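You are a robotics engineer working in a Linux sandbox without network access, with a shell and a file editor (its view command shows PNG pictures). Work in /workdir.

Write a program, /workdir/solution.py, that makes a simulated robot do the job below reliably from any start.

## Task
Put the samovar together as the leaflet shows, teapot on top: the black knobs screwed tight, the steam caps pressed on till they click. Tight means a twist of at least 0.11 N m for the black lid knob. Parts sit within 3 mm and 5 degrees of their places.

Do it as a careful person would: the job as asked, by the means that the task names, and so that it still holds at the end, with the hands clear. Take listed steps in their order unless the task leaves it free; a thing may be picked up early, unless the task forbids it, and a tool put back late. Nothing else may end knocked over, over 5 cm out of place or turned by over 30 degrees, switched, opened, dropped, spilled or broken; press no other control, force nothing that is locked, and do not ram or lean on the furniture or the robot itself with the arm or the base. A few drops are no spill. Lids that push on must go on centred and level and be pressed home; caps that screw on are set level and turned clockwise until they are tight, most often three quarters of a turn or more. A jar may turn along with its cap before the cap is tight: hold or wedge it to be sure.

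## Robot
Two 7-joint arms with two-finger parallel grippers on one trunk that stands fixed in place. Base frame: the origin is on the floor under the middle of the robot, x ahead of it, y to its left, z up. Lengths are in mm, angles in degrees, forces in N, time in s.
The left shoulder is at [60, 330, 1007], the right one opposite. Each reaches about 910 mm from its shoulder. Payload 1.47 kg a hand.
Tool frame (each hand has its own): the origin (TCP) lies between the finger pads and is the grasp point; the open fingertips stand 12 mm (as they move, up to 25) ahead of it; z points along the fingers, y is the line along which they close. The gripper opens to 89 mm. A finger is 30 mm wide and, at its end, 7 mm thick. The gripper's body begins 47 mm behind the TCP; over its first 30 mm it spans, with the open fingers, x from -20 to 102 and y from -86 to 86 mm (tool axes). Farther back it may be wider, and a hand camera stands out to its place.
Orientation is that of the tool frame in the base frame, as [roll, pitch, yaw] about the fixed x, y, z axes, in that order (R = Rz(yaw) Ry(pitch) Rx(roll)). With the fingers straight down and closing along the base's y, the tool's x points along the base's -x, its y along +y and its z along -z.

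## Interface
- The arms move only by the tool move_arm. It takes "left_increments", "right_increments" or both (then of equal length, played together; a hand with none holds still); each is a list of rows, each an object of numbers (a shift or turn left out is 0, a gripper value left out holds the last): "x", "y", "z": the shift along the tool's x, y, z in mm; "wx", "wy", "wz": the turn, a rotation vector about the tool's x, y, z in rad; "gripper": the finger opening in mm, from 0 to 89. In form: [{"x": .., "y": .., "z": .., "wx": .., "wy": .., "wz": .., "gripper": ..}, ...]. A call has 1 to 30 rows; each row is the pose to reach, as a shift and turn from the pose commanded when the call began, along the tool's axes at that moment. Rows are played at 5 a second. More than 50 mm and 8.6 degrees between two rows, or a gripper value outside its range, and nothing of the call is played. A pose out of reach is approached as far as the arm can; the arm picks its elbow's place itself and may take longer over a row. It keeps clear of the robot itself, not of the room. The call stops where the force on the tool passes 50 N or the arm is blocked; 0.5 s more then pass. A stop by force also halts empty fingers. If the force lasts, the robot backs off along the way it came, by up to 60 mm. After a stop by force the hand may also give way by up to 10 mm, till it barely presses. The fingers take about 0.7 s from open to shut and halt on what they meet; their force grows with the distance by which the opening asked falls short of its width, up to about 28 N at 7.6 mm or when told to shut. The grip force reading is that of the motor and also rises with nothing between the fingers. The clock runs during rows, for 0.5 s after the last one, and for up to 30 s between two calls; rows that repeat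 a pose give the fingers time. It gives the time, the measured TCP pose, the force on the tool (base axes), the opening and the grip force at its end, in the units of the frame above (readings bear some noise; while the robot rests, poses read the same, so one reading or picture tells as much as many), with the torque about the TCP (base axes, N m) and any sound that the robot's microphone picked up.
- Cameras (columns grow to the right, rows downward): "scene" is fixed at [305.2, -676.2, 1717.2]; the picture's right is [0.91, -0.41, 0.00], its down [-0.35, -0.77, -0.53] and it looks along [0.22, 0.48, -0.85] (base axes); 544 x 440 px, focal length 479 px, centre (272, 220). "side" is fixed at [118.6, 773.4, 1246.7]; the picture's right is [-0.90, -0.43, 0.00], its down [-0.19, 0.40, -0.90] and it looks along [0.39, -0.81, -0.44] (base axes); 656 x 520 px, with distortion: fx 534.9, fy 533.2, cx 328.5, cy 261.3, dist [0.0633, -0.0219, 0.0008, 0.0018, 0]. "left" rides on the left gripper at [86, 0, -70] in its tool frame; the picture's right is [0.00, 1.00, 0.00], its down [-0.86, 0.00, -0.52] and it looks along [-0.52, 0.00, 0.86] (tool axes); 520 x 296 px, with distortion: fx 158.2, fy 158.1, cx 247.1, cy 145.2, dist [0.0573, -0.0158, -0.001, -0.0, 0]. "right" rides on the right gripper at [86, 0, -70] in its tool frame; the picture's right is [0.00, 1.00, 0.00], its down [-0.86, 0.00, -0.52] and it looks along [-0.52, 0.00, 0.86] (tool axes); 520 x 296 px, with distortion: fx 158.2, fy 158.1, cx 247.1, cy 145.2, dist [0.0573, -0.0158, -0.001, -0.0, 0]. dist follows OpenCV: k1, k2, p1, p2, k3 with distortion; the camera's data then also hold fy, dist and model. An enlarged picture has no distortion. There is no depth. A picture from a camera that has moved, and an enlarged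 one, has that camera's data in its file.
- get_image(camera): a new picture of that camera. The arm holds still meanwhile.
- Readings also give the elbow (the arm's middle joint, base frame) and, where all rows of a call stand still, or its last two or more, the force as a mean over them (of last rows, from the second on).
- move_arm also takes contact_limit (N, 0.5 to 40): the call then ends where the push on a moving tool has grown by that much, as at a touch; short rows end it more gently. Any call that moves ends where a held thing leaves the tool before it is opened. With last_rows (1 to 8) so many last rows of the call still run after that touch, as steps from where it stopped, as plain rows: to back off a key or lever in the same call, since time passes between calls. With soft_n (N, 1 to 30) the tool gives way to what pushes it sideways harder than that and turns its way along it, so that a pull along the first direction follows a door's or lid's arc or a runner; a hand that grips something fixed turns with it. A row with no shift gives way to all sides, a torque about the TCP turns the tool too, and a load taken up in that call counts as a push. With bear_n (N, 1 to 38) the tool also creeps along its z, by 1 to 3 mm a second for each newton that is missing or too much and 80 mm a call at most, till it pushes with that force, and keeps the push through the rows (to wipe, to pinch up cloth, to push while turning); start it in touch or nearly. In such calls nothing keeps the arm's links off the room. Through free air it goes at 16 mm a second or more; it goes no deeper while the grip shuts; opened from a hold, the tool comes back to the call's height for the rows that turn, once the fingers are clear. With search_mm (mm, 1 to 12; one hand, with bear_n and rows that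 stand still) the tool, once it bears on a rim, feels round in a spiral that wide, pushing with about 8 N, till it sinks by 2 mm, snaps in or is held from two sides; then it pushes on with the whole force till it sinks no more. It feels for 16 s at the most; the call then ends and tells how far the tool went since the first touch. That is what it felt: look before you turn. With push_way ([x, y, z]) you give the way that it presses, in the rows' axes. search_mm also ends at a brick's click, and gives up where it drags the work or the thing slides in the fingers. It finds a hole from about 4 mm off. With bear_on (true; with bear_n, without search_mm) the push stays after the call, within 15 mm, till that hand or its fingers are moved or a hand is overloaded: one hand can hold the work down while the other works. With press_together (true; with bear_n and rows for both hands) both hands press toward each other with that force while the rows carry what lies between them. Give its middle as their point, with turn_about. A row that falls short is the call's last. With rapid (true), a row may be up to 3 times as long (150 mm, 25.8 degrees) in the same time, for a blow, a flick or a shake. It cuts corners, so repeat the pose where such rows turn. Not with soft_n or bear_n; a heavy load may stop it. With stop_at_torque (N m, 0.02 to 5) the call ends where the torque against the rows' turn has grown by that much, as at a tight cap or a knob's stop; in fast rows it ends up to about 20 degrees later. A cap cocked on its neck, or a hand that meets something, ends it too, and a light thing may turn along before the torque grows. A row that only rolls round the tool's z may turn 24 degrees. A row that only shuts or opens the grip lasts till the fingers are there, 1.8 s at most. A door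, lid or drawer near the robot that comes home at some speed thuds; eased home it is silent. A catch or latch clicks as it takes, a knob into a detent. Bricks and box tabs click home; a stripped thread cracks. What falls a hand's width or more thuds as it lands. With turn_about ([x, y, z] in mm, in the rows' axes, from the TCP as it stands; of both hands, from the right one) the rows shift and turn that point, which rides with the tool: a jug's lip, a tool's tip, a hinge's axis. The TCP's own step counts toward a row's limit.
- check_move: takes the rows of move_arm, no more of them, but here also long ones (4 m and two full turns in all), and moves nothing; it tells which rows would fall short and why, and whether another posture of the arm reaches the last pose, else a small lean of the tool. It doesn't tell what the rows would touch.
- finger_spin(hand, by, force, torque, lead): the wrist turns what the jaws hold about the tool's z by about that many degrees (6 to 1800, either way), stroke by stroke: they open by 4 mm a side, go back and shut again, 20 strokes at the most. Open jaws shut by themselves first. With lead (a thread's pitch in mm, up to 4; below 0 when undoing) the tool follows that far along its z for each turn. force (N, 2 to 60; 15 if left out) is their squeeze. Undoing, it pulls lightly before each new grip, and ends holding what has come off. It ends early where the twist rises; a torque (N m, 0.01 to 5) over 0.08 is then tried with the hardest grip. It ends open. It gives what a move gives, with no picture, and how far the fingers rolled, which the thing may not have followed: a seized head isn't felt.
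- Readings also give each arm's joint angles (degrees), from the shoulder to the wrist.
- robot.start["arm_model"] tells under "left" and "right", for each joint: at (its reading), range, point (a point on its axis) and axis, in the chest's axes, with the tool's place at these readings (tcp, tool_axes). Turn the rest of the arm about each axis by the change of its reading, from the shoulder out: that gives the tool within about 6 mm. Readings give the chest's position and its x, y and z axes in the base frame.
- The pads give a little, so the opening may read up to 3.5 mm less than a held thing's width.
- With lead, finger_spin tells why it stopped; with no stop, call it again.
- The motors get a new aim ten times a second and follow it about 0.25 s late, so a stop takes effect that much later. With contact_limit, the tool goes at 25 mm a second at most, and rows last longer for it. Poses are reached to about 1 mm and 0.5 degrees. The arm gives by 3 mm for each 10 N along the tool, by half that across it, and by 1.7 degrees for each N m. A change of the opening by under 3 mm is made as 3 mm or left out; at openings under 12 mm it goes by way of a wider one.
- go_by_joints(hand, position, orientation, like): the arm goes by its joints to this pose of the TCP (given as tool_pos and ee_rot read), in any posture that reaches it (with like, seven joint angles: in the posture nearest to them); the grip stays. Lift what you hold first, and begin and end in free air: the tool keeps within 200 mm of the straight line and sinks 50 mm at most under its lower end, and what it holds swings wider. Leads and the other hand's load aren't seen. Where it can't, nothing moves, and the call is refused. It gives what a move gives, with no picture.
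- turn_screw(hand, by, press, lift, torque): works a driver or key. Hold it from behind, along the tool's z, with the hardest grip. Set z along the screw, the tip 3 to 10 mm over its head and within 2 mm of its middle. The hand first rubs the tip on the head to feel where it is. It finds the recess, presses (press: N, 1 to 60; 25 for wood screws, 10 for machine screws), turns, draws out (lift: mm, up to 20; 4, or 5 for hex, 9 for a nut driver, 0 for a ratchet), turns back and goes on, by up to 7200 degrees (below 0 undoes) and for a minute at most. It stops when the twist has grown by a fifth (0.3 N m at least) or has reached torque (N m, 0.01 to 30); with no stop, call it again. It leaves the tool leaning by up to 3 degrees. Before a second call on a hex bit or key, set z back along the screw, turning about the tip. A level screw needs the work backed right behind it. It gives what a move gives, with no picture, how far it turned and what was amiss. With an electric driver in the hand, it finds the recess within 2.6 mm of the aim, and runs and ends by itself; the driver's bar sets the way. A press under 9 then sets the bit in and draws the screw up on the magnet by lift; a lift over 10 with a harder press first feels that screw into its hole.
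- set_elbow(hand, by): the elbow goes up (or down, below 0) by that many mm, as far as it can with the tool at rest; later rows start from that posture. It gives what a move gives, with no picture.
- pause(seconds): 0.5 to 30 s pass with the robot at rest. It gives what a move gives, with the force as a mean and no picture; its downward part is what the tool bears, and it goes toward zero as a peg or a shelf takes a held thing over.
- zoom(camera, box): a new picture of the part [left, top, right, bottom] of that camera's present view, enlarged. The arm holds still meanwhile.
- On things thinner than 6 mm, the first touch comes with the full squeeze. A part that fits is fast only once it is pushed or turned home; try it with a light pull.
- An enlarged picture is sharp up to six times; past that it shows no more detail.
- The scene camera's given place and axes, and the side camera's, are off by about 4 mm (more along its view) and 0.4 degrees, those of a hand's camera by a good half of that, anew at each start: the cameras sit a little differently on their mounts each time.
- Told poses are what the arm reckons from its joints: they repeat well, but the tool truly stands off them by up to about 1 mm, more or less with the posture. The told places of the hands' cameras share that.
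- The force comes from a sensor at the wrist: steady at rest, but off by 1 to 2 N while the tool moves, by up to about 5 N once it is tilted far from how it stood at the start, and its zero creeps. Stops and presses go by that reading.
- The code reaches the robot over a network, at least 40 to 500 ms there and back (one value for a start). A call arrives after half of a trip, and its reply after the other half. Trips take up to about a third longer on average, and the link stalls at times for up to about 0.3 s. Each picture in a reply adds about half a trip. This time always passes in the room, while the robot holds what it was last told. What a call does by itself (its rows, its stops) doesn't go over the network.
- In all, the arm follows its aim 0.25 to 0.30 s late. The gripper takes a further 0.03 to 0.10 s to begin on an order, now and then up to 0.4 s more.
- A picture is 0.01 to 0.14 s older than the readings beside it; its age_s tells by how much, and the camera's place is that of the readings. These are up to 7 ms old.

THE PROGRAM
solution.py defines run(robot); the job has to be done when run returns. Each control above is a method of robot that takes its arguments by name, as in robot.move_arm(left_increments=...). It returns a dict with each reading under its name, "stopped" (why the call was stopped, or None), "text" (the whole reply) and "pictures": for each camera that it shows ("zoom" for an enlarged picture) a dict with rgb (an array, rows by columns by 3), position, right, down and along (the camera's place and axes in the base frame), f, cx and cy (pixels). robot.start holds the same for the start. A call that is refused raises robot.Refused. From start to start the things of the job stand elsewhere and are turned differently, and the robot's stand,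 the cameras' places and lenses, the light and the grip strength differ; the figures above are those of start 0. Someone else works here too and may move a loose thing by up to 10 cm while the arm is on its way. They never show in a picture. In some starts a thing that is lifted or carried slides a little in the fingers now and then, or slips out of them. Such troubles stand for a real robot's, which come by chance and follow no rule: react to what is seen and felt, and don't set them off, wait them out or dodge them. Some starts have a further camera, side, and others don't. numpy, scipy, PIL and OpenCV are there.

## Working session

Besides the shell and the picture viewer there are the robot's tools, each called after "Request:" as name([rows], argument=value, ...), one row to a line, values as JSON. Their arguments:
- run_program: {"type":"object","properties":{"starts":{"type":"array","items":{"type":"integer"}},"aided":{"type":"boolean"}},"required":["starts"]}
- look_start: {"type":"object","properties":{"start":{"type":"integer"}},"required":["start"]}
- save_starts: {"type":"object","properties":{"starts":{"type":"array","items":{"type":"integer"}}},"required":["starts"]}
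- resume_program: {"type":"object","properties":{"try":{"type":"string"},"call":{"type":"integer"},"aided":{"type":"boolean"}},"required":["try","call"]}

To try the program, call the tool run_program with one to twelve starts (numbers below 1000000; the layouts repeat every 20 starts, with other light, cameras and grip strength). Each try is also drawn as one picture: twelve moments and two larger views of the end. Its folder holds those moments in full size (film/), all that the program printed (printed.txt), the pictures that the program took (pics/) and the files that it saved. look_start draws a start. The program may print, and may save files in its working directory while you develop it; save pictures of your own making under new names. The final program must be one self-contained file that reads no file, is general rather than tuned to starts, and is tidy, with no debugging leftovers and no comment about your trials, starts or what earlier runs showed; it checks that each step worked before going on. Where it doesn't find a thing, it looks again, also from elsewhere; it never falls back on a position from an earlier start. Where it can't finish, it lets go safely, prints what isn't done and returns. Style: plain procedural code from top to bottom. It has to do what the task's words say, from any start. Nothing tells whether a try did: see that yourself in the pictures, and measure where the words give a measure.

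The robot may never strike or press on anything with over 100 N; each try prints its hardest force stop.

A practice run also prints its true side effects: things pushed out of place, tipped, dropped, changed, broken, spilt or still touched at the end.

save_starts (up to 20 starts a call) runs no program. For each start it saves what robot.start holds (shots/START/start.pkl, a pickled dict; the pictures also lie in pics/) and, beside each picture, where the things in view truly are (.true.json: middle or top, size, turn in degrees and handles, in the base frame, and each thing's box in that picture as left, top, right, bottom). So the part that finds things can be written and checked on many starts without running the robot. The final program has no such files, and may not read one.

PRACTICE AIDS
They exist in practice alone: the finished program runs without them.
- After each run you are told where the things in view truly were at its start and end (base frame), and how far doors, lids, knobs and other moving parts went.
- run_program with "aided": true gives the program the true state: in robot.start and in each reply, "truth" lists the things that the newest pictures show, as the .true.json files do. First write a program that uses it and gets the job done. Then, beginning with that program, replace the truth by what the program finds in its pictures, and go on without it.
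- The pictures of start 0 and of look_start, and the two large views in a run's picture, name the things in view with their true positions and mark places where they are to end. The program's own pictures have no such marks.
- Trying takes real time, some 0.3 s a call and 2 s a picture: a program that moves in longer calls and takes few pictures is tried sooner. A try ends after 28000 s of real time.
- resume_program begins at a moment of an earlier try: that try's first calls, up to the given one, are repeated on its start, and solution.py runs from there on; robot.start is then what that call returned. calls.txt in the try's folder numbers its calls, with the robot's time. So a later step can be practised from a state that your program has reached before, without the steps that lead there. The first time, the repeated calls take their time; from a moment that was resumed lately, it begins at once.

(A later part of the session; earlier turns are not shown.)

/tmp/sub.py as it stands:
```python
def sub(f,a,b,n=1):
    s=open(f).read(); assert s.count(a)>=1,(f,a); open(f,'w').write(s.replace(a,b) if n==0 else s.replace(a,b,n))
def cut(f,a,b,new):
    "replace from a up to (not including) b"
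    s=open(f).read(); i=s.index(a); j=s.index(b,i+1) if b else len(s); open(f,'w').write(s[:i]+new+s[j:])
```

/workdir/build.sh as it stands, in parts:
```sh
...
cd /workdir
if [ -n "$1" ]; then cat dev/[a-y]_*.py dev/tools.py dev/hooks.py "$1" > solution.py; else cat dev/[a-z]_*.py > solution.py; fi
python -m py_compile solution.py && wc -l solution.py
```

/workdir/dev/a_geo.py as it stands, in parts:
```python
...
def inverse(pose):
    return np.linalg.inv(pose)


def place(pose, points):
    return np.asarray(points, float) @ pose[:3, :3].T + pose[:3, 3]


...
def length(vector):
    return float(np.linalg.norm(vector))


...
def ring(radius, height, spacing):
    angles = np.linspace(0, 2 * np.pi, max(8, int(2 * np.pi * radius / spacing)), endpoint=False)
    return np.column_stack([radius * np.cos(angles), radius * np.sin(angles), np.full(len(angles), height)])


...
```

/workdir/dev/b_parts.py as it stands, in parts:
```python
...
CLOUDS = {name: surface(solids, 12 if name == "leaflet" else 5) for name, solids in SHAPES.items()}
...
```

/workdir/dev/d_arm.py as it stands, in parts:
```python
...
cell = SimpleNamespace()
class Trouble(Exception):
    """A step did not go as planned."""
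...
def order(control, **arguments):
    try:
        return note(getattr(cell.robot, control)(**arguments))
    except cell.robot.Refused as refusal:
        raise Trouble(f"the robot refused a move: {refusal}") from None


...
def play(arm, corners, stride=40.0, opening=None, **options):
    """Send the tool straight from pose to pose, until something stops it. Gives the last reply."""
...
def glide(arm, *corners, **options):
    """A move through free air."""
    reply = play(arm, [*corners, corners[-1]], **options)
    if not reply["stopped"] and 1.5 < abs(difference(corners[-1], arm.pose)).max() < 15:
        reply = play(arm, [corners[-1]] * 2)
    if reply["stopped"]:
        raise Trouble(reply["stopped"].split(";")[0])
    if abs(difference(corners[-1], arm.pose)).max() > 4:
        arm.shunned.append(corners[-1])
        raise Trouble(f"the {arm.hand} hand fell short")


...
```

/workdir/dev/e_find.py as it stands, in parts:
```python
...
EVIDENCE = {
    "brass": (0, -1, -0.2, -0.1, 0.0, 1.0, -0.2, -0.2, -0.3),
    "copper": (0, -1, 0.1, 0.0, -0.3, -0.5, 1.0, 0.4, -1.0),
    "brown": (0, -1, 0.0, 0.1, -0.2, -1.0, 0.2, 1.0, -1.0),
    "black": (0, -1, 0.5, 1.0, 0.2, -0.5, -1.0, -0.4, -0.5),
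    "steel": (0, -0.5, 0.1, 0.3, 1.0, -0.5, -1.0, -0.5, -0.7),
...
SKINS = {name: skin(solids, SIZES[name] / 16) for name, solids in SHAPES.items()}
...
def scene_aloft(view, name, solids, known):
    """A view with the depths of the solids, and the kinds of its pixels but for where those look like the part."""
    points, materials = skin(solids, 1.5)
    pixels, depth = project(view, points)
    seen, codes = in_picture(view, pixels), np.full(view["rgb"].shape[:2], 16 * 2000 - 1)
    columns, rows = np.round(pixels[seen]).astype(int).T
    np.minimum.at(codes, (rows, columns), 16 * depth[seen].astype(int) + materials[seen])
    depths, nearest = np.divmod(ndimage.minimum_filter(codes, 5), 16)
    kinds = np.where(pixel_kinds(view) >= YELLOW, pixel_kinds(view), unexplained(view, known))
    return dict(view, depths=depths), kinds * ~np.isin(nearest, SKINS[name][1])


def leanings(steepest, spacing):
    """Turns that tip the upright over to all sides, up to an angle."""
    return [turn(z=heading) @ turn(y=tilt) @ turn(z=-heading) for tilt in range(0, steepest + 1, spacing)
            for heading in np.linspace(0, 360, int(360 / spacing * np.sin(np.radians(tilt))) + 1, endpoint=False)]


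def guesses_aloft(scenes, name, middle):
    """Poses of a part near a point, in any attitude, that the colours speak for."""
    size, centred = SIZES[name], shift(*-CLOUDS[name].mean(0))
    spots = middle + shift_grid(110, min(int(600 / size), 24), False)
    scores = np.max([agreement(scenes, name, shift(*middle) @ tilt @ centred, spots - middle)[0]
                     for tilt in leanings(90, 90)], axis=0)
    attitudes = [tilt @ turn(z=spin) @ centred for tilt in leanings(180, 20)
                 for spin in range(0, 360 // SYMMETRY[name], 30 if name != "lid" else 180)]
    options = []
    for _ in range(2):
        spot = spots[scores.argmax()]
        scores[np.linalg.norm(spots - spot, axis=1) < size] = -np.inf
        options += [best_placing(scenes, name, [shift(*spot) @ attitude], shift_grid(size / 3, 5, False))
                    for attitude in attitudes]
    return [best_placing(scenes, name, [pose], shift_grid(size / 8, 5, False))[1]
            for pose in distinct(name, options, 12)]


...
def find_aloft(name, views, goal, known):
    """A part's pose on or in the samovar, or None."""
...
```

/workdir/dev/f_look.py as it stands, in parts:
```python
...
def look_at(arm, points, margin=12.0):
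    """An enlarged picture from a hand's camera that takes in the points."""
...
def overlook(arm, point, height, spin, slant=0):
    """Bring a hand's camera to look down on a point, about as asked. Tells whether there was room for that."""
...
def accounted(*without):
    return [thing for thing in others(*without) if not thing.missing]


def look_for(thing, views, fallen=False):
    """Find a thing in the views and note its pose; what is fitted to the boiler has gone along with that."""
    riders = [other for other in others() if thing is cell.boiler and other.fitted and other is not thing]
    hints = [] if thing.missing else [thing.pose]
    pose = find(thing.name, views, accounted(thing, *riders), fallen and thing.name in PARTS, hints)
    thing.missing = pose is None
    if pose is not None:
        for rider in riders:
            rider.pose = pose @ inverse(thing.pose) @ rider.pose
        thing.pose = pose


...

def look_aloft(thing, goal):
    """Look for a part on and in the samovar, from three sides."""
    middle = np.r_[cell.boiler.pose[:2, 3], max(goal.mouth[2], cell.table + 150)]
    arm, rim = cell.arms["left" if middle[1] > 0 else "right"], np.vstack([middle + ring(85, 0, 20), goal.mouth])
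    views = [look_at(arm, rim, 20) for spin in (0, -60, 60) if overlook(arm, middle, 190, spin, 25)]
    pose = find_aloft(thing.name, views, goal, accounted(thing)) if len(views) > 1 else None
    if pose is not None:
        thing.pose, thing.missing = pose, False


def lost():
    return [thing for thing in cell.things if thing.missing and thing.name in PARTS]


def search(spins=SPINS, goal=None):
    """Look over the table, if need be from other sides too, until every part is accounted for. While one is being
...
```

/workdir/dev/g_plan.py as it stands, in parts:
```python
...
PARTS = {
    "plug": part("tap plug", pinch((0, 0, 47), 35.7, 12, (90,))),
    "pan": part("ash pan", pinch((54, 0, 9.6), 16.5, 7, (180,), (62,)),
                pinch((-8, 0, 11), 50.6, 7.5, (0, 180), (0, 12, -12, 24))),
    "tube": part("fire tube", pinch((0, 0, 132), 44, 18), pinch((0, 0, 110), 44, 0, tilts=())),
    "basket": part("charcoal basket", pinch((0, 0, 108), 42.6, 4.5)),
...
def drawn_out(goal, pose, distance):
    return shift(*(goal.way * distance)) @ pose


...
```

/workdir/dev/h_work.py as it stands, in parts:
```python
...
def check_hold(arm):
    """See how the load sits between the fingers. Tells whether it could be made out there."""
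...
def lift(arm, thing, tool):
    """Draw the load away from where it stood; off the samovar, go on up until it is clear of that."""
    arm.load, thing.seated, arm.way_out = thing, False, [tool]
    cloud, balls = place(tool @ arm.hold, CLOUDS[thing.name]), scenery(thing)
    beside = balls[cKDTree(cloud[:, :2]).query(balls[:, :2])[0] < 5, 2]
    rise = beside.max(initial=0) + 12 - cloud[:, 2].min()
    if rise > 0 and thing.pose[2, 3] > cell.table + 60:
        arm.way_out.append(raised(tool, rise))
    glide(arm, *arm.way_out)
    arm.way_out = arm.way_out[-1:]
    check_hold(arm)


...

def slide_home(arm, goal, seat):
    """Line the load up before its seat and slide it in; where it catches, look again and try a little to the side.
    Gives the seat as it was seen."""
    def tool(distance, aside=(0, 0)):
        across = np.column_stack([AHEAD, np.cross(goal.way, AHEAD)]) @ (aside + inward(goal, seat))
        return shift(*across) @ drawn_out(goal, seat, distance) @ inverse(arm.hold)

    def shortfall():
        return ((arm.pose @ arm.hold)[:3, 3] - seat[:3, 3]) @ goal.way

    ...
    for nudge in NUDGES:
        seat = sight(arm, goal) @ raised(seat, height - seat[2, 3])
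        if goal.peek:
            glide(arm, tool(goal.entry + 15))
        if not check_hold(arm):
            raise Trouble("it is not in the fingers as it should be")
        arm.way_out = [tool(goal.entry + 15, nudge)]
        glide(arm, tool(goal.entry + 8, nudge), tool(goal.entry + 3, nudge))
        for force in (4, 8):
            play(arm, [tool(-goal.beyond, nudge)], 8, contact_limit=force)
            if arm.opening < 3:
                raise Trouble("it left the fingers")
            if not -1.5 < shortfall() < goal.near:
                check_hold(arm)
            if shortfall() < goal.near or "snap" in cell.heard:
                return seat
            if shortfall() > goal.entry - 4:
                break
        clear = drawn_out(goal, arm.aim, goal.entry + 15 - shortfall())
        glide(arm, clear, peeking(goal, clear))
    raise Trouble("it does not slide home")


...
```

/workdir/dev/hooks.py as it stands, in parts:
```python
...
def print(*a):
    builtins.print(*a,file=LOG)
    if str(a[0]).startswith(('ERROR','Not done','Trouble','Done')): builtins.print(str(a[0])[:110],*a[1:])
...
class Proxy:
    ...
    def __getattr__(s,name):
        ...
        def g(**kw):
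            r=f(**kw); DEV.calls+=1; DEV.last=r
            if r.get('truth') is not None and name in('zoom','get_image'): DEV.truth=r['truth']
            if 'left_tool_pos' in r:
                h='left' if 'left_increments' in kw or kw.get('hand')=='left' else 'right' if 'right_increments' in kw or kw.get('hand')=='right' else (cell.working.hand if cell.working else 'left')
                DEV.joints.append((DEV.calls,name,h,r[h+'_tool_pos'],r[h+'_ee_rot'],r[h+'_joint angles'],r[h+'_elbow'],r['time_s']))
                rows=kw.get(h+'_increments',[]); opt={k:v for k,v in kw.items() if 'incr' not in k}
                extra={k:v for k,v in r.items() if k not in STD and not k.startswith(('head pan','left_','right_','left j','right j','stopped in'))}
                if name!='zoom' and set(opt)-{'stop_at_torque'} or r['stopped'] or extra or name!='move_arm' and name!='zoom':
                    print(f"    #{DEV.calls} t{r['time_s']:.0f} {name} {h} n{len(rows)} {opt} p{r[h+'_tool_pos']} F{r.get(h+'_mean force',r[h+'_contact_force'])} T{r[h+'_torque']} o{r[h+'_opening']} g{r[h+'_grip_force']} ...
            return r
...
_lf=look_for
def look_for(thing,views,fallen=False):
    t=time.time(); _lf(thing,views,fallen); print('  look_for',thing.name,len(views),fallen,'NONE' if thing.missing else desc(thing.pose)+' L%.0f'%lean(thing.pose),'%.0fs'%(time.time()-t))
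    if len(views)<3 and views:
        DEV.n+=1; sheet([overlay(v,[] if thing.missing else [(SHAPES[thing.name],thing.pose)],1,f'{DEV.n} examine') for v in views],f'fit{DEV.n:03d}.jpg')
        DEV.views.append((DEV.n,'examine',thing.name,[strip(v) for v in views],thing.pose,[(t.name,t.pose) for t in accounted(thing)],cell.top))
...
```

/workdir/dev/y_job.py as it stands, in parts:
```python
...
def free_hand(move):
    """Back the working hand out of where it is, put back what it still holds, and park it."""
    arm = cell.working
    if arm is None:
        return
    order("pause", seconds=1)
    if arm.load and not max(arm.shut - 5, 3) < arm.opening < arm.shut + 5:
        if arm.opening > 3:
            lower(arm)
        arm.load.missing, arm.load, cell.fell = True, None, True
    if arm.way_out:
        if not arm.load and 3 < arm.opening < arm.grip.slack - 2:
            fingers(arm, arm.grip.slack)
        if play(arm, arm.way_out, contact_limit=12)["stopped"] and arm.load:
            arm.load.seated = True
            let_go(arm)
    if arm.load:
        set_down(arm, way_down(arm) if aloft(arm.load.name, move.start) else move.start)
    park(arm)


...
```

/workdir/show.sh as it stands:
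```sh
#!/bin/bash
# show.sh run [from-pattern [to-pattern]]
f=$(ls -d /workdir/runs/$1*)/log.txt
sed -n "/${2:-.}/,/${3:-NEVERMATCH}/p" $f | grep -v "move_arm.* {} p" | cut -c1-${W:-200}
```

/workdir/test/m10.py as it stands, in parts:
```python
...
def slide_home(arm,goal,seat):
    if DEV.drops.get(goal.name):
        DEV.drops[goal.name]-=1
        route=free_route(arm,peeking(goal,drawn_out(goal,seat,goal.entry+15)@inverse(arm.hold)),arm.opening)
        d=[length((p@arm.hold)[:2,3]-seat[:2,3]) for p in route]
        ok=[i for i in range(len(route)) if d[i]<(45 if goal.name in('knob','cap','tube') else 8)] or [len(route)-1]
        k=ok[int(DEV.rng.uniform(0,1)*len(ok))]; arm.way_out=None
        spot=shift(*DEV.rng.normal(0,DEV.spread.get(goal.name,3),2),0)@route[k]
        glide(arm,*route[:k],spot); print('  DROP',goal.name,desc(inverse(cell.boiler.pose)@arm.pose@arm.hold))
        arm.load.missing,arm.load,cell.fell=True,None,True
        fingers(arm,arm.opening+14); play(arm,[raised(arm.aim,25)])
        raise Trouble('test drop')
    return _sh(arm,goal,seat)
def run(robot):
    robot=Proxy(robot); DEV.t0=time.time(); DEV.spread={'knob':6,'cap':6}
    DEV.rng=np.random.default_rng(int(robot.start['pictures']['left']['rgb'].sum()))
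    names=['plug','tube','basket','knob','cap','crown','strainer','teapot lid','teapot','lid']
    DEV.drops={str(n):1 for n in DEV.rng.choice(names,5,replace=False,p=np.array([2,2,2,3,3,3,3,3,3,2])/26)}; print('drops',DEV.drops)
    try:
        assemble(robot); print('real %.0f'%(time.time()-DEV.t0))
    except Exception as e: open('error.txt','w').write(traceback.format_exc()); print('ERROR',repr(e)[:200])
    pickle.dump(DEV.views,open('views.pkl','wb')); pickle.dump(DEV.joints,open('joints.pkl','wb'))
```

```bash
cd /workdir && W=175 ./show.sh 025_start76 "DROP" | grep -v "look_for\|go_by_joints" | head -90
```

```text
  DROP tube [0.1 -0.9 238.9 | az 30.1 lean 0.4]
Trouble with the fire tube: test drop
  recover #131
    #132 t264 pause right n0 {'seconds': 1} p[595.3, -62.3, 1145.6] F[0.25, 0.01, -0.18] T[0.0, 0.01, -0.01] o56.7 g0.1  
  stock23 #152 missing ['tube']
  aloft24 #159 tube 3 [0.2 0.9 213.7 | az 179.7 lean 0.1] L180 7s
     truth tube [595.0, -59.0, 882.0] yaw 108.0 tilt 0 [810.0, 955.0]
Trouble with the fire tube: no hand can take it as it lies and bring it to its place
  recover #159
    #160 t349 pause right n0 {'seconds': 1} p[589.2, -169.8, 971.3] F[1.17, 1.02, -0.42] T[-0.03, 0.14, 0.11] o88.9 g0.1  
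  stock25 #179 missing ['tube']
  aloft26 #186 tube 3 [0.0 1.1 213.8 | az 179.7 lean 0.1] L180 7s
     truth tube [595.0, -59.0, 882.0] yaw 108.0 tilt 0 [810.0, 955.0]
Trouble with the fire tube: no hand can take it as it lies and bring it to its place
  recover #186
    #187 t433 pause right n0 {'seconds': 1} p[588.7, -170.1, 971.4] F[0.97, 0.86, -0.43] T[-0.02, 0.1, 0.09] o88.9 g0.0  
  stock27 #206 missing ['tube']
  aloft28 #213 tube 3 [0.1 0.3 68.7 | az -0.3 lean 0.2] L0 7s
     truth tube [595.0, -59.0, 882.0] yaw 108.0 tilt 0 [810.0, 955.0]
STEP tube final  right [593.9 -59.5 948.3 | az 0.0 lean 8.0] [594.1 -60.8 949.7 | az 30.3 lean 8.0] [  19.   13.  -18.  108.   49.   66. -109.] real 559
  fit29 #216 locate tube share 0.91 d[ 1.12  0.56 -0.18  0.13 -0.61  0.  ] -> [596.2 -59.4 808.6 | az -0.0 lean 0.6]
    #218 t500 move_arm right n2 {'contact_limit': 3} p[593.5, -59.4, 948.0] F[0.3, -0.1, 0.0] T[0.02, 0.06, 0.01] o59.8 g0.1  
    #220 t504 move_arm right n5 {'contact_limit': 8} p[594.2, -60.3, 949.4] F[0.1, -0.1, -0.8] T[0.03, 0.02, 0.0] o42.7 g27.5  
  fit30 #223 seen_pose tube share 0.95 d[ 1.34  1.08 -1.23  0.42 -0.58  0.  ] -> [596.3 -59.1 808.9 | az 30.3 lean 0.7]
     truth tube [595.0, -60.0, 882.0] yaw 138.0 tilt 0 [810.0, 955.0]
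  fit31 #225 check_plug tube share 0.67 d[ 0.44  1.08  0.11  0.   -1.56 -0.6 ] -> [487.0 -59.8 815.9 | az 88.4 lean 1.6]
  == state 3 at call 225
STEP basket final  right [633.3 111.8 871.5 | az 49.0 lean 24.0] [596.3 -59.2 986.5 | az 30.3 lean 24.0] [ 21. -15.  10. 139.   5.  40.  -3.] real 578
  fit32 #227 locate basket share 0.84 d[-0.52 -0.08 -0.51  0.    0.    0.  ] -> [632.8 111.7 739.6 | az 49.0 lean 0.0]
    #229 t517 move_arm right n2 {'contact_limit': 3} p[632.7, 111.2, 871.0] F[0.4, 0.3, -0.2] T[0.0, 0.05, 0.01] o58.4 g0.3  
  fit33 #232 check_hold basket share 0.92 d[-0.48  0.06 -0.29  0.15  0.17 -0.27] -> [632.3 112.4 784.4 | az 48.6 lean 0.2]
  fit34 #235 sight basket share 0.80 d[-1.5  -0.59  0.01  0.    0.    0.  ] -> [594.8 -59.7 955.2 | az 0.0 lean 0.0]
  fit35 #236 check_hold basket share 0.86 d[ 0.11  0.27 -0.03  0.14 -0.07 -0.11] -> [597.0 -59.4 969.6 | az 30.2 lean 0.2]
    #238 t533 move_arm right n14 {'contact_limit': 4} p[594.7, -59.4, 986.1] F[0.4, -0.2, 0.0] T[0.08, 0.06, 0.04] o42.3 g27.9 stopped in row 14 (right hand): touch 
  fit36 #241 seen_pose basket share 0.76 d[ 0.16 -0.32 -0.56 -0.09  0.01  0.  ] -> [595.0 -60.0 854.6 | az 30.3 lean 0.1]
     truth basket [595.0, -60.0, 911.0] yaw 143.0 tilt 0 [855.0, 967.0]
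  == state 4 at call 241
STEP lid final  left [454.0 374.9 780.0 | az -120.2 lean 16.0] [590.0 -59.7 948.0 | az 0.3 lean 16.0] [-60. -19.   8. 114.   3.  85.  -2.] real 614
  fit37 #246 locate lid share 0.92 d[ 0.34  0.09 -0.01  0.    0.   -0.05] -> [451.9 370.8 740.1 | az -120.2 lean 0.0]
    #248 t556 move_arm left n2 {'contact_limit': 3} p[454.1, 374.6, 779.5] F[0.2, -0.2, 0.1] T[0.02, 0.03, 0.0] o67.9 g0.0  
  fit38 #251 check_hold lid share 0.90 d[-0.09 -0.2  -0.47 -0.22 -0.01  0.07] -> [451.7 371.0 785.3 | az -120.1 lean 0.2]
  fit39 #254 sight lid share 0.68 d[0.04 0.13 0.07 0.   0.   0.  ] -> [594.9 -59.6 967.2 | az 0.0 lean 0.0]
  fit40 #256 check_hold lid share 0.85 d[-0.07 -0.04  0.01  0.01  0.18 -0.03] -> [594.0 -60.4 983.3 | az 0.5 lean 0.3]
    #258 t573 move_arm left n9 {'contact_limit': 4} p[590.6, -60.0, 948.1] F[0.0, -0.3, -1.9] T[0.03, 0.0, 0.02] o52.8 g28.3 stopped in row 9 (left hand): touch 
  fit41 #261 seen_pose lid share 0.89 d[ 0.44 -0.53 -0.3   0.    0.    0.07] -> [595.3 -60.1 907.8 | az 0.3 lean 0.0]
     truth lid [595.0, -60.0, 923.0] yaw 90.0 tilt 0 [908.0, 938.0]
  == state 5 at call 261
STEP knob final  left [510.1 176.9 777.4 | az 8.0 lean 8.0] [595.0 -2.5 955.9 | az 90.3 lean 8.0] [  4.  34.  50.  82. -40.  68.  60.] real 651
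  fit42 #266 locate knob share 0.91 d[-0.98 -0.7  -0.08  0.    0.    0.  ] -> [499.6 174.9 740.1 | az 8.0 lean 0.0]
    #268 t595 move_arm left n2 {'contact_limit': 3} p[509.9, 176.1, 777.4] F[-0.2, -0.1, 0.2] T[0.01, -0.02, -0.01] o38.5 g0.0  
  fit43 #271 check_hold knob share 0.84 d[-0.08 -0.04 -0.18 -0.12  0.02 -0.11] -> [498.9 174.4 785.0 | az 7.9 lean 0.1]
  fit44 #273 sight knob share 0.75 d[ 0.16  0.02 -0.19  0.    0.   -0.07] -> [595.5 -60.1 923.0 | az -0.1 lean 0.0]
  fit45 #274 check_hold knob share 0.76 d[ 0.03  0.22  0.25 -0.13 -0.14 -0.12] -> [596.1 -12.0 944.5 | az 90.2 lean 0.1]
    #276 t606 move_arm left n3 {'contact_limit': 4} p[595.5, -2.3, 963.5] F[-0.2, -0.5, -2.3] T[0.17, 0.03, -0.02] o22.4 g28.1 stopped in row 2 (left hand): touch 
  fit46 #277 check_hold knob share 0.77 d[-0.02 -0.06  0.   -0.25  0.05  0.05] -> [595.6 -12.4 926.3 | az 90.3 lean 0.1]
  fit47 #279 sight knob share 0.34 d[-0.25 -1.42 -0.34  0.    0.    3.72] -> [595.2 -61.5 922.8 | az 3.7 lean 0.0]
Trouble with the lid knob: the samovar is not where it was
  recover #279
    #280 t610 pause left n0 {'seconds': 1} p[595.1, -2.2, 982.7] F[0.08, -0.17, -2.13] T[0.12, -0.02, 0.01] o22.4 g28.0  
    #281 t610 move_arm left n1 {'contact_limit': 12} p[595.5, -1.7, 981.9] F[-0.1, -0.1, -1.9] T[0.11, -0.01, 0.0] o22.4 g27.7  
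Trouble with the lid knob: stopped in row 11 (left hand): the force on the tool passed its limit at 55 N (the readings are from after the stop)
  recover #282
    #283 t615 pause left n0 {'seconds': 1} p[493.7, 97.8, 961.5] F[3.31, -3.18, -1.19] T[-0.05, -0.02, 0.03] o23.4 g27.6  {'stops so far': '1, the hardest at 55 N'}
Trouble with the lid knob: stopped in row 5 (left hand): the force on the tool passed its limit at 50 N (the readings are from after the stop)
  recover #284
    #285 t618 pause left n0 {'seconds': 1} p[507.3, 111.3, 948.3] F[3.02, -3.48, -1.18] T[0.02, -0.05, 0.08] o22.8 g28.0  {'stops so far': '2, the hardest at 55 N'}
Trouble with the lid knob: stopped in row 3 (left hand): the force on the tool passed its limit at 77 N (the readings are from after the stop)
  recover #286
    #287 t620 pause left n0 {'seconds': 1} p[514.9, 116.6, 949.2] F[0.51, -4.96, 1.82] T[-0.1, 0.01, 0.03] o22.4 g28.1  {'stops so far': '3, the hardest at 77 N'}
Trouble with the lid knob: stopped in row 3 (left hand): the force on the tool passed its limit at 55 N (the readings are from after the stop)
  recover #288
    #289 t623 pause left n0 {'seconds': 1} p[521.6, 125.2, 947.7] F[0.19, -3.81, 1.26] T[0.07, 0.08, 0.02] o22.4 g27.3  {'stops so far': '4, the hardest at 77 N'}
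Trouble with the lid knob: stopped in row 3 (left hand): the force on the tool passed its limit at 56 N (the readings are from after the stop)
  recover #290
    #291 t626 pause left n0 {'seconds': 1} p[525.6, 130.2, 947.1] F[-0.51, -3.69, 1.53] T[0.04, 0.06, 0.02] o22.4 g28.2  {'stops so far': '5, the hardest at 77 N'}
Trouble with the lid knob: stopped in row 3 (left hand): the force on the tool passed its limit at 77 N (the readings are from after the stop)
    #293 t629 pause left n0 {'seconds': 1} p[529.3, 134.3, 946.9] F[-1.95, -3.42, 4.86] T[-0.07, 0.13, 0.0] o22.4 g27.7  {'stops so far': '6, the hardest at 77 N'}
Trouble: stopped in row 3 (left hand): the force on the tool passed its limit at 70 N (the readings are from after the stop)
    #295 t631 move_arm left n20 {'contact_limit': 3} p[531.8, 132.9, 947.9] F[1.3, -3.8, 1.4] T[0.11, 0.02, 0.06] o22.4 g28.1 stopped in row 1 (left hand): touch {'stops so fa
    #297 t635 move_arm left n2 {'contact_limit': 12} p[532.7, 147.0, 1006.2] F[0.3, 0.1, -0.3] T[-0.02, 0.05, -0.01] o30.8 g0.0  {'stops so far': '7, the hardest at 77 N'}
     truth knob [595.0, -11.0, 959.0] yaw -55.0 tilt 0 [945.0, 972.0]
     truth knob [419.0, 41.0, 753.0] yaw -163.0 tilt 0 [740.0, 767.0]
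Not done: lid knob, lid knob, steam cap, steam cap, teapot crown, teapot, tea strainer, teapot lid
real 722
```

```bash
cd /workdir && python - <<'E'
import glob,re,numpy as np,collections
D=collections.defaultdict(list)
for f in sorted(glob.glob('runs/0[12][0-9]_*/log.txt')):
    if int(f[5:8])<18: continue
    name=None
    for l in open(f):
        m=re.match(r'STEP (.*?) final.*\] \[(\S+) (\S+) (\S+) \|',l)
        if l.startswith('STEP'): name=None
        if m: name=m[1]; z=float(m[4]); n=0
        m=re.search(r"'contact_limit': ([48])\} p\[(\S+), (\S+), (\S+)\]",l)
        if m and name and n==0: D[name].append(round(float(m[4])-z,1)); n=1
for k,v in D.items():
    v=np.sort(v); print(k,len(v),np.percentile(v,[0,10,50,90]),'top',v[-8:])
E
for r in 77 78 79; do echo == $r; W=150 ./show.sh 025_start$r "DROP" | grep "DROP\|aloft\|Trouble\|truth\|look_for" | head -34; done
```

```text
plug 35 [-3.9  -2.82  0.3   1.  ] top [ 0.8  0.8  0.9  1.   1.   1.1  1.1 21.9]
pan 34 [-1.3  -1.01 -0.15  0.5 ] top [0.3 0.3 0.4 0.5 0.5 0.5 0.7 0.8]
tube 34 [-0.9  -0.5  -0.05  0.64] top [0.4 0.5 0.5 0.5 0.7 0.7 1.6 4. ]
basket 33 [-0.8  -0.58  0.    0.68] top [0.3 0.5 0.5 0.6 0.7 0.8 2.3 2.7]
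lid 31 [-1.  -0.4 -0.1  0.7] top [0.3 0.3 0.5 0.6 0.7 0.8 0.8 5.6]
knob 64 [2.3  3.03 3.6  8.47] top [8.4 8.5 8.5 8.7 8.7 8.8 9.  9. ]
cap 56 [0.1  0.7  1.8  6.35] top [6.1 6.2 6.5 6.5 6.8 6.9 7.  7.5]
crown 26 [-0.5  -0.2   0.25  0.75] top [ 0.5  0.6  0.7  0.7  0.7  0.8  1.2 28.8]
teapot 25 [-0.5 -0.2  0.4  2.8] top [0.6 0.6 0.9 1.  2.5 3.  5.5 5.6]
strainer 25 [-0.1   0.    0.4   0.82] top [0.6 0.6 0.6 0.6 0.7 0.9 0.9 1.6]
teapot lid 24 [-0.9  -0.3   0.    0.64] top [0.3 0.5 0.5 0.5 0.5 0.7 0.8 1. ]
== 77
  DROP plug [-111.5 -4.1 138.5 | az 89.8 lean 0.1]
Trouble with the tap plug: test drop
  look_for basket 8 True [454.6 224.8 740.3 | az 4.0 lean 0.0] L0 2s
  look_for plug 8 True [488.5 221.6 755.8 | az -31.6 lean 79.7] L100 3s
  look_for basket 2 True [454.8 224.5 740.3 | az 8.0 lean 0.0] L0 1s
  look_for plug 2 True [489.0 221.0 755.6 | az -31.8 lean 80.3] L100 1s
  look_for plug 2 True [448.4 194.0 755.6 | az 153.5 lean 80.1] L100 1s
  look_for plug 2 True [466.3 191.2 740.3 | az 179.4 lean 0.0] L0 2s
Trouble with the tap plug: stopped in row 8 (left hand): the held thing left the tool
  look_for plug 8 True [447.1 245.5 755.6 | az -129.7 lean 80.1] L100 5s
  look_for plug 2 True [447.0 244.6 755.6 | az -131.0 lean 80.2] L100 1s
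  look_for plug 2 True [483.4 192.8 755.5 | az -179.1 lean 80.4] L100 1s
  look_for plug 2 True [469.0 200.8 740.3 | az 178.7 lean 0.0] L0 1s
     truth plug [337.0, 40.0, 845.0] yaw -89.0 tilt 0 [816.0, 874.0]
     truth pan [445.0, 5.0, 762.0] yaw -90.0 tilt 0 [753.0, 772.0]
     truth tube [446.0, 40.0, 882.0] yaw -65.0 tilt 0 [810.0, 955.0]
  DROP basket [2.1 -2.7 229.9 | az 59.8 lean 0.2]
Trouble with the charcoal basket: test drop
  look_for basket 8 True NONE 1s
  aloft81 #337 basket 3 [-0.6 -0.8 114.9 | az -0.0 lean 0.7] L1 7s
     truth basket [444.0, 41.0, 911.0] yaw -148.0 tilt 0 [855.0, 967.0]
     truth basket [446.0, 40.0, 911.0] yaw -148.0 tilt 0 [855.0, 967.0]
     truth lid [446.0, 40.0, 923.0] yaw 91.0 tilt 0 [908.0, 938.0]
     truth knob [443.0, 88.0, 933.0] yaw -33.0 tilt 0 [919.0, 946.0]
     truth knob [215.0, 397.0, 753.0] yaw 109.0 tilt 0 [740.0, 767.0]
     truth knob [445.0, 88.0, 933.0] yaw -32.0 tilt 0 [919.0, 946.0]
     truth knob [447.0, -8.0, 933.0] yaw 4.0 tilt 0 [919.0, 946.0]
  DROP cap [49.9 -7.4 260.0 | az -0.2 lean 0.1]
Trouble with the steam cap: test drop
  look_for cap 8 True NONE 0s
  aloft107 #734 cap 3 NONE 5s
     truth cap [520.0, 339.0, 748.0] yaw -61.0 tilt 0 [740.0, 755.0]
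     truth cap [121.0, -647.0, 8.0] yaw 25.0 tilt 90 [-2.0, 18.0]
  look_for cap 16 True NONE 0s
== 78
  DROP tube [-1.1 4.0 238.2 | az 0.3 lean 0.2]
Trouble with the fire tube: test drop
  look_for tube 8 True NONE 0s
  aloft28 #186 tube 3 [1.2 0.2 214.4 | az 179.5 lean 0.2] L180 10s
     truth tube [545.0, 90.0, 882.0] yaw 38.0 tilt 0 [810.0, 955.0]
Trouble with the fire tube: no hand can take it as it lies and bring it to its place
  look_for tube 8 True NONE 0s
  aloft30 #216 tube 3 [0.7 0.3 214.5 | az 179.5 lean 0.1] L180 7s
     truth tube [545.0, 90.0, 882.0] yaw 38.0 tilt 0 [810.0, 955.0]
Trouble with the fire tube: no hand can take it as it lies and bring it to its place
  look_for tube 8 True NONE 0s
  aloft32 #246 tube 3 [0.8 0.4 214.1 | az 179.5 lean 0.2] L180 8s
     truth tube [545.0, 90.0, 882.0] yaw 38.0 tilt 0 [810.0, 955.0]
Trouble with the fire tube: no hand can take it as it lies and bring it to its place
  look_for tube 8 True NONE 0s
  aloft34 #276 tube 3 [0.4 0.7 70.0 | az 0.0 lean 0.1] L0 7s
     truth tube [545.0, 90.0, 882.0] yaw 38.0 tilt 0 [810.0, 955.0]
     truth tube [544.0, 90.0, 882.0] yaw 38.0 tilt 0 [810.0, 955.0]
  DROP basket [2.4 3.3 229.7 | az 0.1 lean 0.3]
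Trouble with the charcoal basket: test drop
  look_for basket 8 True [488.5 72.0 758.1 | az -18.7 lean 87.5] L88 2s
Trouble with the charcoal basket: the left hand fell short
Trouble with the charcoal basket: the left hand fell short
Trouble with the charcoal basket: no hand can take it as it lies and bring it to its place
Trouble with the charcoal basket: no hand can take it as it lies and bring it to its place
Trouble with the charcoal basket: no hand can take it as it lies and bring it to its place
Trouble with the charcoal basket: no hand can take it as it lies and bring it to its place
     truth basket [545.0, 91.0, 911.0] yaw 98.0 tilt 0 [855.0, 967.0]
== 79
  DROP tube [2.3 3.4 189.9 | az -0.0 lean 0.2]
Trouble with the fire tube: test drop
  look_for tube 8 True NONE 0s
  aloft28 #176 tube 3 [0.1 0.4 214.4 | az 179.3 lean 0.1] L180 12s
     truth tube [545.0, 41.0, 882.0] yaw 34.0 tilt 0 [810.0, 955.0]
Trouble with the fire tube: no hand can take it as it lies and bring it to its place
  look_for tube 8 True NONE 0s
  aloft30 #205 tube 3 [0.2 0.4 214.7 | az 179.3 lean 0.1] L180 12s
     truth tube [545.0, 41.0, 882.0] yaw 34.0 tilt 0 [810.0, 955.0]
Trouble with the fire tube: no hand can take it as it lies and bring it to its place
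  look_for tube 8 True NONE 0s
  aloft32 #234 tube 3 [0.3 0.4 214.8 | az 179.3 lean 0.1] L180 9s
     truth tube [545.0, 41.0, 882.0] yaw 34.0 tilt 0 [810.0, 955.0]
Trouble with the fire tube: no hand can take it as it lies and bring it to its place
  look_for tube 8 True NONE 0s
  aloft34 #264 tube 3 [0.3 0.4 214.5 | az 179.3 lean 0.1] L180 7s
     truth tube [545.0, 41.0, 882.0] yaw 34.0 tilt 0 [810.0, 955.0]
Trouble with the fire tube: no hand can take it as it lies and bring it to its place
  look_for tube 8 True NONE 0s
  aloft36 #293 tube 3 [0.2 0.5 214.4 | az 179.3 lean 0.1] L180 6s
     truth tube [545.0, 41.0, 882.0] yaw 34.0 tilt 0 [810.0, 955.0]
Trouble with the fire tube: no hand can take it as it lies and bring it to its place
  look_for tube 8 True NONE 0s
  aloft38 #324 tube 3 [0.1 0.4 69.2 | az -0.0 lean 0.1] L0 6s
     truth tube [545.0, 41.0, 882.0] yaw 34.0 tilt 0 [810.0, 955.0]
     truth tube [544.0, 41.0, 882.0] yaw 34.0 tilt 0 [810.0, 955.0]
  DROP basket [-1.4 0.9 228.9 | az -0.2 lean 0.2]
Trouble with the charcoal basket: test drop
  look_for basket 8 True [493.3 58.1 758.5 | az 3.8 lean 88.3] L88 2s
  look_for basket 2 True NONE 1s
  aloft46 #387 basket 3 [2.2 -1.9 114.2 | az -0.1 lean 2.2] L2 6s
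     truth basket [544.0, 41.0, 911.0] yaw -165.0 tilt 0 [855.0, 967.0]
     truth basket [545.0, 41.0, 911.0] yaw 135.0 tilt 0 [855.0, 967.0]
  DROP lid [-38.3 61.9 242.2 | az -180.0 lean 0.1]
```

```bash
cd /workdir && python - <<'E'
import glob,re,numpy as np,collections
for f in sorted(glob.glob('runs/0[12][0-9]_*/log.txt')):
    if int(f[5:8])<18: continue
    name=None; out=[]
    for l in open(f):
        m=re.match(r'STEP (.*?) final.*\] \[(\S+) (\S+) (\S+) \|',l)
        if l.startswith('STEP'):
            if out and max(o[0] for o in out)>{'knob':5,'cap':5}.get(name,2.4): print(f[5:16],name,out)
            name=None; out=[]
        if m: name=m[1]; z=float(m[4])
        m=re.search(r"'contact_limit': ([48])\} p\[(\S+), (\S+), (\S+)\] F\[\S+ \S+ (\S+)\]",l)
        if m and name: out.append((round(float(m[4])-z,1),float(m[5])))
E
sed -n '/^276\|^ *276/p' runs/025_start76/calls.txt | cut -c1-300; grep -n "#276 " runs/025_start76/log.txt | cut -c1-400
```

```text
019_start49 knob [(8.7, 0.7), (8.5, 0.2), (7.4, 0.7), (8.3, 0.4), (8.8, 0.6), (8.2, 0.2), (8.6, 0.9), (8.7, 1.3), (8.8, 0.7), (8.2, 0.4)]
019_start49 knob [(7.3, 0.2), (6.7, 0.7), (8.2, 0.6), (8.1, 0.5), (8.1, 0.9), (7.9, 0.8), (8.2, 0.6), (8.2, 0.6), (8.1, 0.6), (7.9, 0.7)]
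019_start49 knob [(8.4, 1.0), (7.2, 1.0), (7.2, 1.0), (8.4, 0.9), (8.0, 0.4), (7.1, 0.8), (8.5, 0.9), (8.2, 0.6), (8.7, 0.8), (8.4, 0.5)]
019_start49 knob [(7.5, 0.4), (7.9, 0.3), (8.7, 0.6), (8.0, 0.3), (8.5, 0.1), (8.9, 0.3), (8.8, 0.4), (7.4, 0.0), (8.9, 0.6), (8.9, 0.6)]
020_start42 cap [(6.8, -0.3), (0.2, -0.3)]
020_start43 knob [(9.0, -0.2), (3.4, 0.3)]
020_start44 tube [(4.0, -1.5)]
020_start45 cap [(6.5, -0.3), (1.7, 0.5)]
020_start46 cap [(6.5, -0.1), (6.6, -0.4), (2.0, 0.2)]
020_start47 knob [(8.7, 0.1), (8.9, 0.0), (3.6, 0.5)]
020_start47 teapot [(5.5, -2.4)]
020_start48 knob [(5.4, 1.1)]
020_start50 knob [(8.0, -0.1), (3.2, 0.4)]
020_start55 knob [(9.0, 0.3), (3.5, 0.2)]
020_start55 knob [(8.5, -2.2), (3.2, 0.5)]
020_start55 cap [(5.2, -1.5)]
020_start55 cap [(5.3, -1.6)]
022_start56 knob [(8.8, 0.5), (3.5, 1.2)]
022_start56 crown [(28.8, -0.3), (-0.3, 0.1)]
022_start57 basket [(2.7, 0.4)]
022_start63 cap [(5.1, -2.0)]
023_start62 plug [(21.9, 0.4), (0.4, -0.8)]
023_start64 knob [(8.3, -0.3), (3.0, 0.1)]
023_start67 cap [(7.0, -0.2), (5.4, -0.3)]
023_start67 cap [(6.2, -0.1)]
023_start69 teapot [(2.5, -1.9)]
023_start70 lid [(5.6, -0.8)]
023_start70 knob [(7.6, -1.6), (3.4, -1.1)]
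023_start70 cap [(7.5, 0.7), (8.5, 1.2), (2.0, 1.7)]
023_start71 cap [(6.1, -0.4)]
023_start71 cap [(6.9, -0.1), (1.5, 0.8)]
023_start73 teapot [(3.0, -2.3)]
023_start74 knob [(7.2, -2.4), (2.9, -1.4)]
023_start74 cap [(6.1, -0.7)]
023_start75 cap [(5.3, -2.2)]
023_start75 teapot [(5.6, -2.4)]
276 605.7 s move_arm
121:    #276 t606 move_arm left n3 {'contact_limit': 4} p[595.5, -2.3, 963.5] F[-0.2, -0.5, -2.3] T[0.17, 0.03, -0.02] o22.4 g28.1 stopped in row 2 (left hand): touch 
```

```bash
cd /workdir && W=150 ./show.sh 025_start79 "DROP lid" | grep "DROP\|aloft\|Trouble\|truth\|look_for\|stock" | head -8; W=150 ./show.sh 025_start78 "DROP basket" | head -12;  W=150 ./show.sh 025_start77 "DROP cap" | grep -v "look_for\|truth\|stock\|pause" | tail -22
```

```text
  DROP lid [-38.3 61.9 242.2 | az -180.0 lean 0.1]
Trouble with the samovar lid: test drop
  look_for lid 8 True [440.4 166.1 770.0 | az 152.0 lean 0.0] L180 2s
  look_for lid 2 True [440.6 165.8 770.0 | az 42.3 lean 0.0] L180 1s
  stock53 #436 missing []
Trouble with the samovar lid: no hand can take it as it lies and bring it to its place
  stock54 #456 missing []
Trouble with the samovar lid: no hand can take it as it lies and bring it to its place
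  DROP basket [2.4 3.3 229.7 | az 0.1 lean 0.3]
Trouble with the charcoal basket: test drop
  recover #300
    #301 t693 pause left n0 {'seconds': 1} p[543.4, 93.8, 1123.0] F[-0.73, 0.08, -0.28] T[-0.04, -0.09, -0.02] o55.2 g0.0  
  look_for basket 8 True [488.5 72.0 758.1 | az -18.7 lean 87.5] L88 2s
Trouble with the charcoal basket: the left hand fell short
  recover #326
    #327 t749 pause left n0 {'seconds': 1} p[357.2, 59.8, 848.9] F[-1.14, 0.16, -0.21] T[-0.01, -0.13, -0.07] o88.8 g0.0  
Trouble with the charcoal basket: the left hand fell short
  recover #328
    #329 t753 pause left n0 {'seconds': 1} p[361.5, 173.2, 888.9] F[-0.74, 0.15, -0.37] T[-0.01, -0.1, -0.08] o88.8 g0.0  
  stock40 #348 missing []
  aloft130 #1026 cap 3 NONE 6s
  aloft132 #1052 cap 3 NONE 5s
STEP cap final seated right [232.1 68.2 770.2 | az 30.0 lean 8.0] [497.1 40.7 948.7 | az 0.7 lean 8.0] [-64. -19.  11. 114.   4.  85.  -3.] real 1838
  fit133 #1057 locate cap share 0.29 d[ 3.21 -2.67 -9.66  0.13  0.    0.  ] -> [497.3 37.9 909.1 | az 0.7 lean 0.1]
Trouble with the steam cap: it is not where it was
  recover #1057
  aloft135 #1088 cap 3 NONE 5s
  aloft137 #1115 cap 3 NONE 5s
  aloft139 #1141 cap 3 NONE 5s
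STEP cap final seated right [232.1 68.2 770.2 | az 30.0 lean 8.0] [497.1 40.7 948.7 | az 0.7 lean 8.0] [-65. -19.  12. 114.   4.  85.  -4.] real 1977
  fit140 #1146 locate cap share 0.28 d[  3.22   0.02 -10.82  -0.08  -0.06   0.  ] -> [497.3 40.6 908.0 | az 0.7 lean 0.1]
Trouble with the steam cap: it is not where it was
  recover #1146
  aloft142 #1176 cap 3 NONE 6s
  aloft144 #1203 cap 3 [3.2 96.3 153.7 | az -1.1 lean 59.4] L121 6s
STEP cap final  left [523.2 339.2 770.2 | az 8.0 lean 8.0] [497.1 40.7 948.7 | az 0.7 lean 8.0] [-24. -60.  73. 129.  23.  58.  59.] real 2079
  fit145 #1207 locate cap share 0.81 d[-0.3  -0.44 -0.15  0.    0.    0.  ] -> [519.9 338.3 740.1 | az 8.0 lean 0.0]
    #1209 t2408 move_arm left n2 {'contact_limit': 3} p[522.9, 338.8, 769.8] F[0.5, 0.1, 0.4] T[0.0, 0.07, 0.02] o31.6 g0.1  
Trouble with the steam cap: stopped in row 3 (left hand): the held thing left the tool
    #1213 t2413 move_arm left n1 {'contact_limit': 12} p[522.8, 338.6, 815.0] F[0.5, 0.4, 0.1] T[-0.04, 0.08, 0.01] o0.0 g22.9  
Not done: steam cap, steam cap, teapot crown, teapot, tea strainer, teapot lid
real 2095
```

```bash
cd /workdir && python - <<'E'
exec(open('/tmp/sub.py').read())
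f='dev/e_find.py'
sub(f,'for tilt in leanings(180, 20)\n','for tilt in leanings(90 if name == "tube" else 180, 20)\n')
sub(f,'kinds * ~np.isin(nearest, SKINS[name][1])','kinds * ~np.isin(nearest, [*SKINS[name][1], list(EVIDENCE).index("brown")])')
sub(f,'''    return dict(view, depths=depths), kinds * ~np.isin(nearest, [*SKINS[name][1], list(EVIDENCE).index("brown")])''',
'''    misleading = [*np.unique(SKINS[name][1]), list(EVIDENCE).index("brown")]
    return dict(view, depths=depths), kinds * ~np.isin(nearest, misleading)''')
f='dev/f_look.py'
sub(f,'''    thing.missing = pose is None
    if pose is not None:
''','''    thing.missing = pose is None or thing.name in PARTS and under_boiler(thing.name, pose)
    if not thing.missing:
''')
sub(f,'''def look_for(''','''def under_boiler(name, pose):
    return length((place(pose, CLOUDS[name].mean(0)) - cell.boiler.pose[:3, 3])[:2]) < 68


def look_for(''')
cut(f,'def look_aloft(','def lost(','''def look_aloft(thing, goal):
    """Look for a part on and in the samovar, from three sides; keep clear of where it may stick up."""
    middle = np.r_[cell.boiler.pose[:2, 3], max(goal.mouth[2], cell.table + 150)]
    arm, rim = cell.arms["left" if middle[1] > 0 else "right"], np.vstack([middle + ring(85, 0, 20), goal.mouth])
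    last, thing.pose = thing.pose, drawn_out(goal, goal.pose, goal.entry)
    views = [look_at(arm, rim, 20) for spin in (0, -60, 60) if overlook(arm, middle, 190, spin, 25)]
    pose = find_aloft(thing.name, views, goal, accounted(thing)) if len(views) > 1 else None
    thing.pose, thing.missing = last if pose is None else pose, pose is None


''')
f='dev/d_arm.py'
sub(f,'''    if reply["stopped"]:
        raise Trouble(reply["stopped"].split(";")[0])''','''    if reply["stopped"]:
        arm.knocked = "force" in reply["stopped"]
        raise Trouble(reply["stopped"].split(";")[0])''')
f='dev/h_work.py'
sub(f,'arm.load, thing.seated, arm.way_out = thing, False, [tool]','arm.load, arm.knocked, arm.way_out, thing.seated = thing, False, [tool], False')
sub(f,'''def slide_home(''','''def steady_force(arm):
    order("pause", seconds=0.5)
    return arm.force


def caught(arm, goal, hanging):
    """Whether the load has caught and lifts what it went into. If so, it is lowered until it no longer does."""
    for count in range(12):
        if (hanging - steady_force(arm)) @ goal.way < 0.9:
            break
        play(arm, [drawn_out(goal, arm.aim, -1.5)] * 2)
    return count > 0


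def slide_home(''')
cut(f,'''        for force in (4, 8):''','''        clear = drawn_out''','''        hanging = steady_force(arm)
        for force in (4, 8):
            play(arm, [tool(-goal.beyond, nudge)], 8, contact_limit=force)
            if arm.opening < 3:
                raise Trouble("it left the fingers")
            if caught(arm, goal, hanging):
                return seat
            if not -1.5 < shortfall() < goal.near:
                check_hold(arm)
            if shortfall() < goal.near or "snap" in cell.heard:
                return seat
            if shortfall() > goal.entry - 4:
                break
        glide(arm, drawn_out(goal, arm.aim, 4))
        if caught(arm, goal, hanging):
            return seat
''')
f='dev/y_job.py'
sub(f,'''    if arm.load and not max(arm.shut - 5, 3) < arm.opening < arm.shut + 5:''','''    if arm.load and (arm.knocked or not max(arm.shut - 5, 3) < arm.opening < arm.shut + 5):''')
f='dev/hooks.py'
sub(f,"if name!='zoom' and set(opt)-{'stop_at_torque'} or r['stopped'] or extra or name!='move_arm' and name!='zoom':","if opt.get('seconds')==0.5: pass\n                elif name!='zoom' and set(opt)-{'stop_at_torque'} or r['stopped'] or extra or name!='move_arm' and name!='zoom':")
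open(f,'a').write('''_ca=caught
def caught(arm,goal,hanging):
    z=arm.pose[2,3]; f=(hanging-steady_force(arm))@goal.way; r=_ca(arm,goal,hanging); print(f'  caught {goal.name} {r} pull {f:.2f} lowered {z-arm.pose[2,3]:.1f}'); return r
''')
sub('test/m10.py',"names=['plug','tube','basket','knob','cap','crown','strainer','teapot lid','teapot','lid']","names=['plug','tube','basket','knob','cap','crown','strainer','teapot lid','teapot','lid']")
sub('test/m10.py','np.array([2,2,2,3,3,3,3,3,3,2])/26','np.array([1,.5,.5,3,3,4,4,4,5,1])/26')
sub('test/m10.py',"ok=[i for i in range(len(route)) if d[i]<(45 if goal.name in('knob','cap','tube') else 8)] or [len(route)-1]","""if goal.peek: route.append(drawn_out(goal,seat,goal.entry+15)@inverse(arm.hold)); d.append(0)
        ok=[i for i in range(len(route)) if d[i]<(25 if goal.name in('knob','cap','tube') else 8) and route[i][2,3]<route[-1][2,3]+15] or [len(route)-1]""")
E
./build.sh test/m10.py
```

```text
2411 solution.py
```

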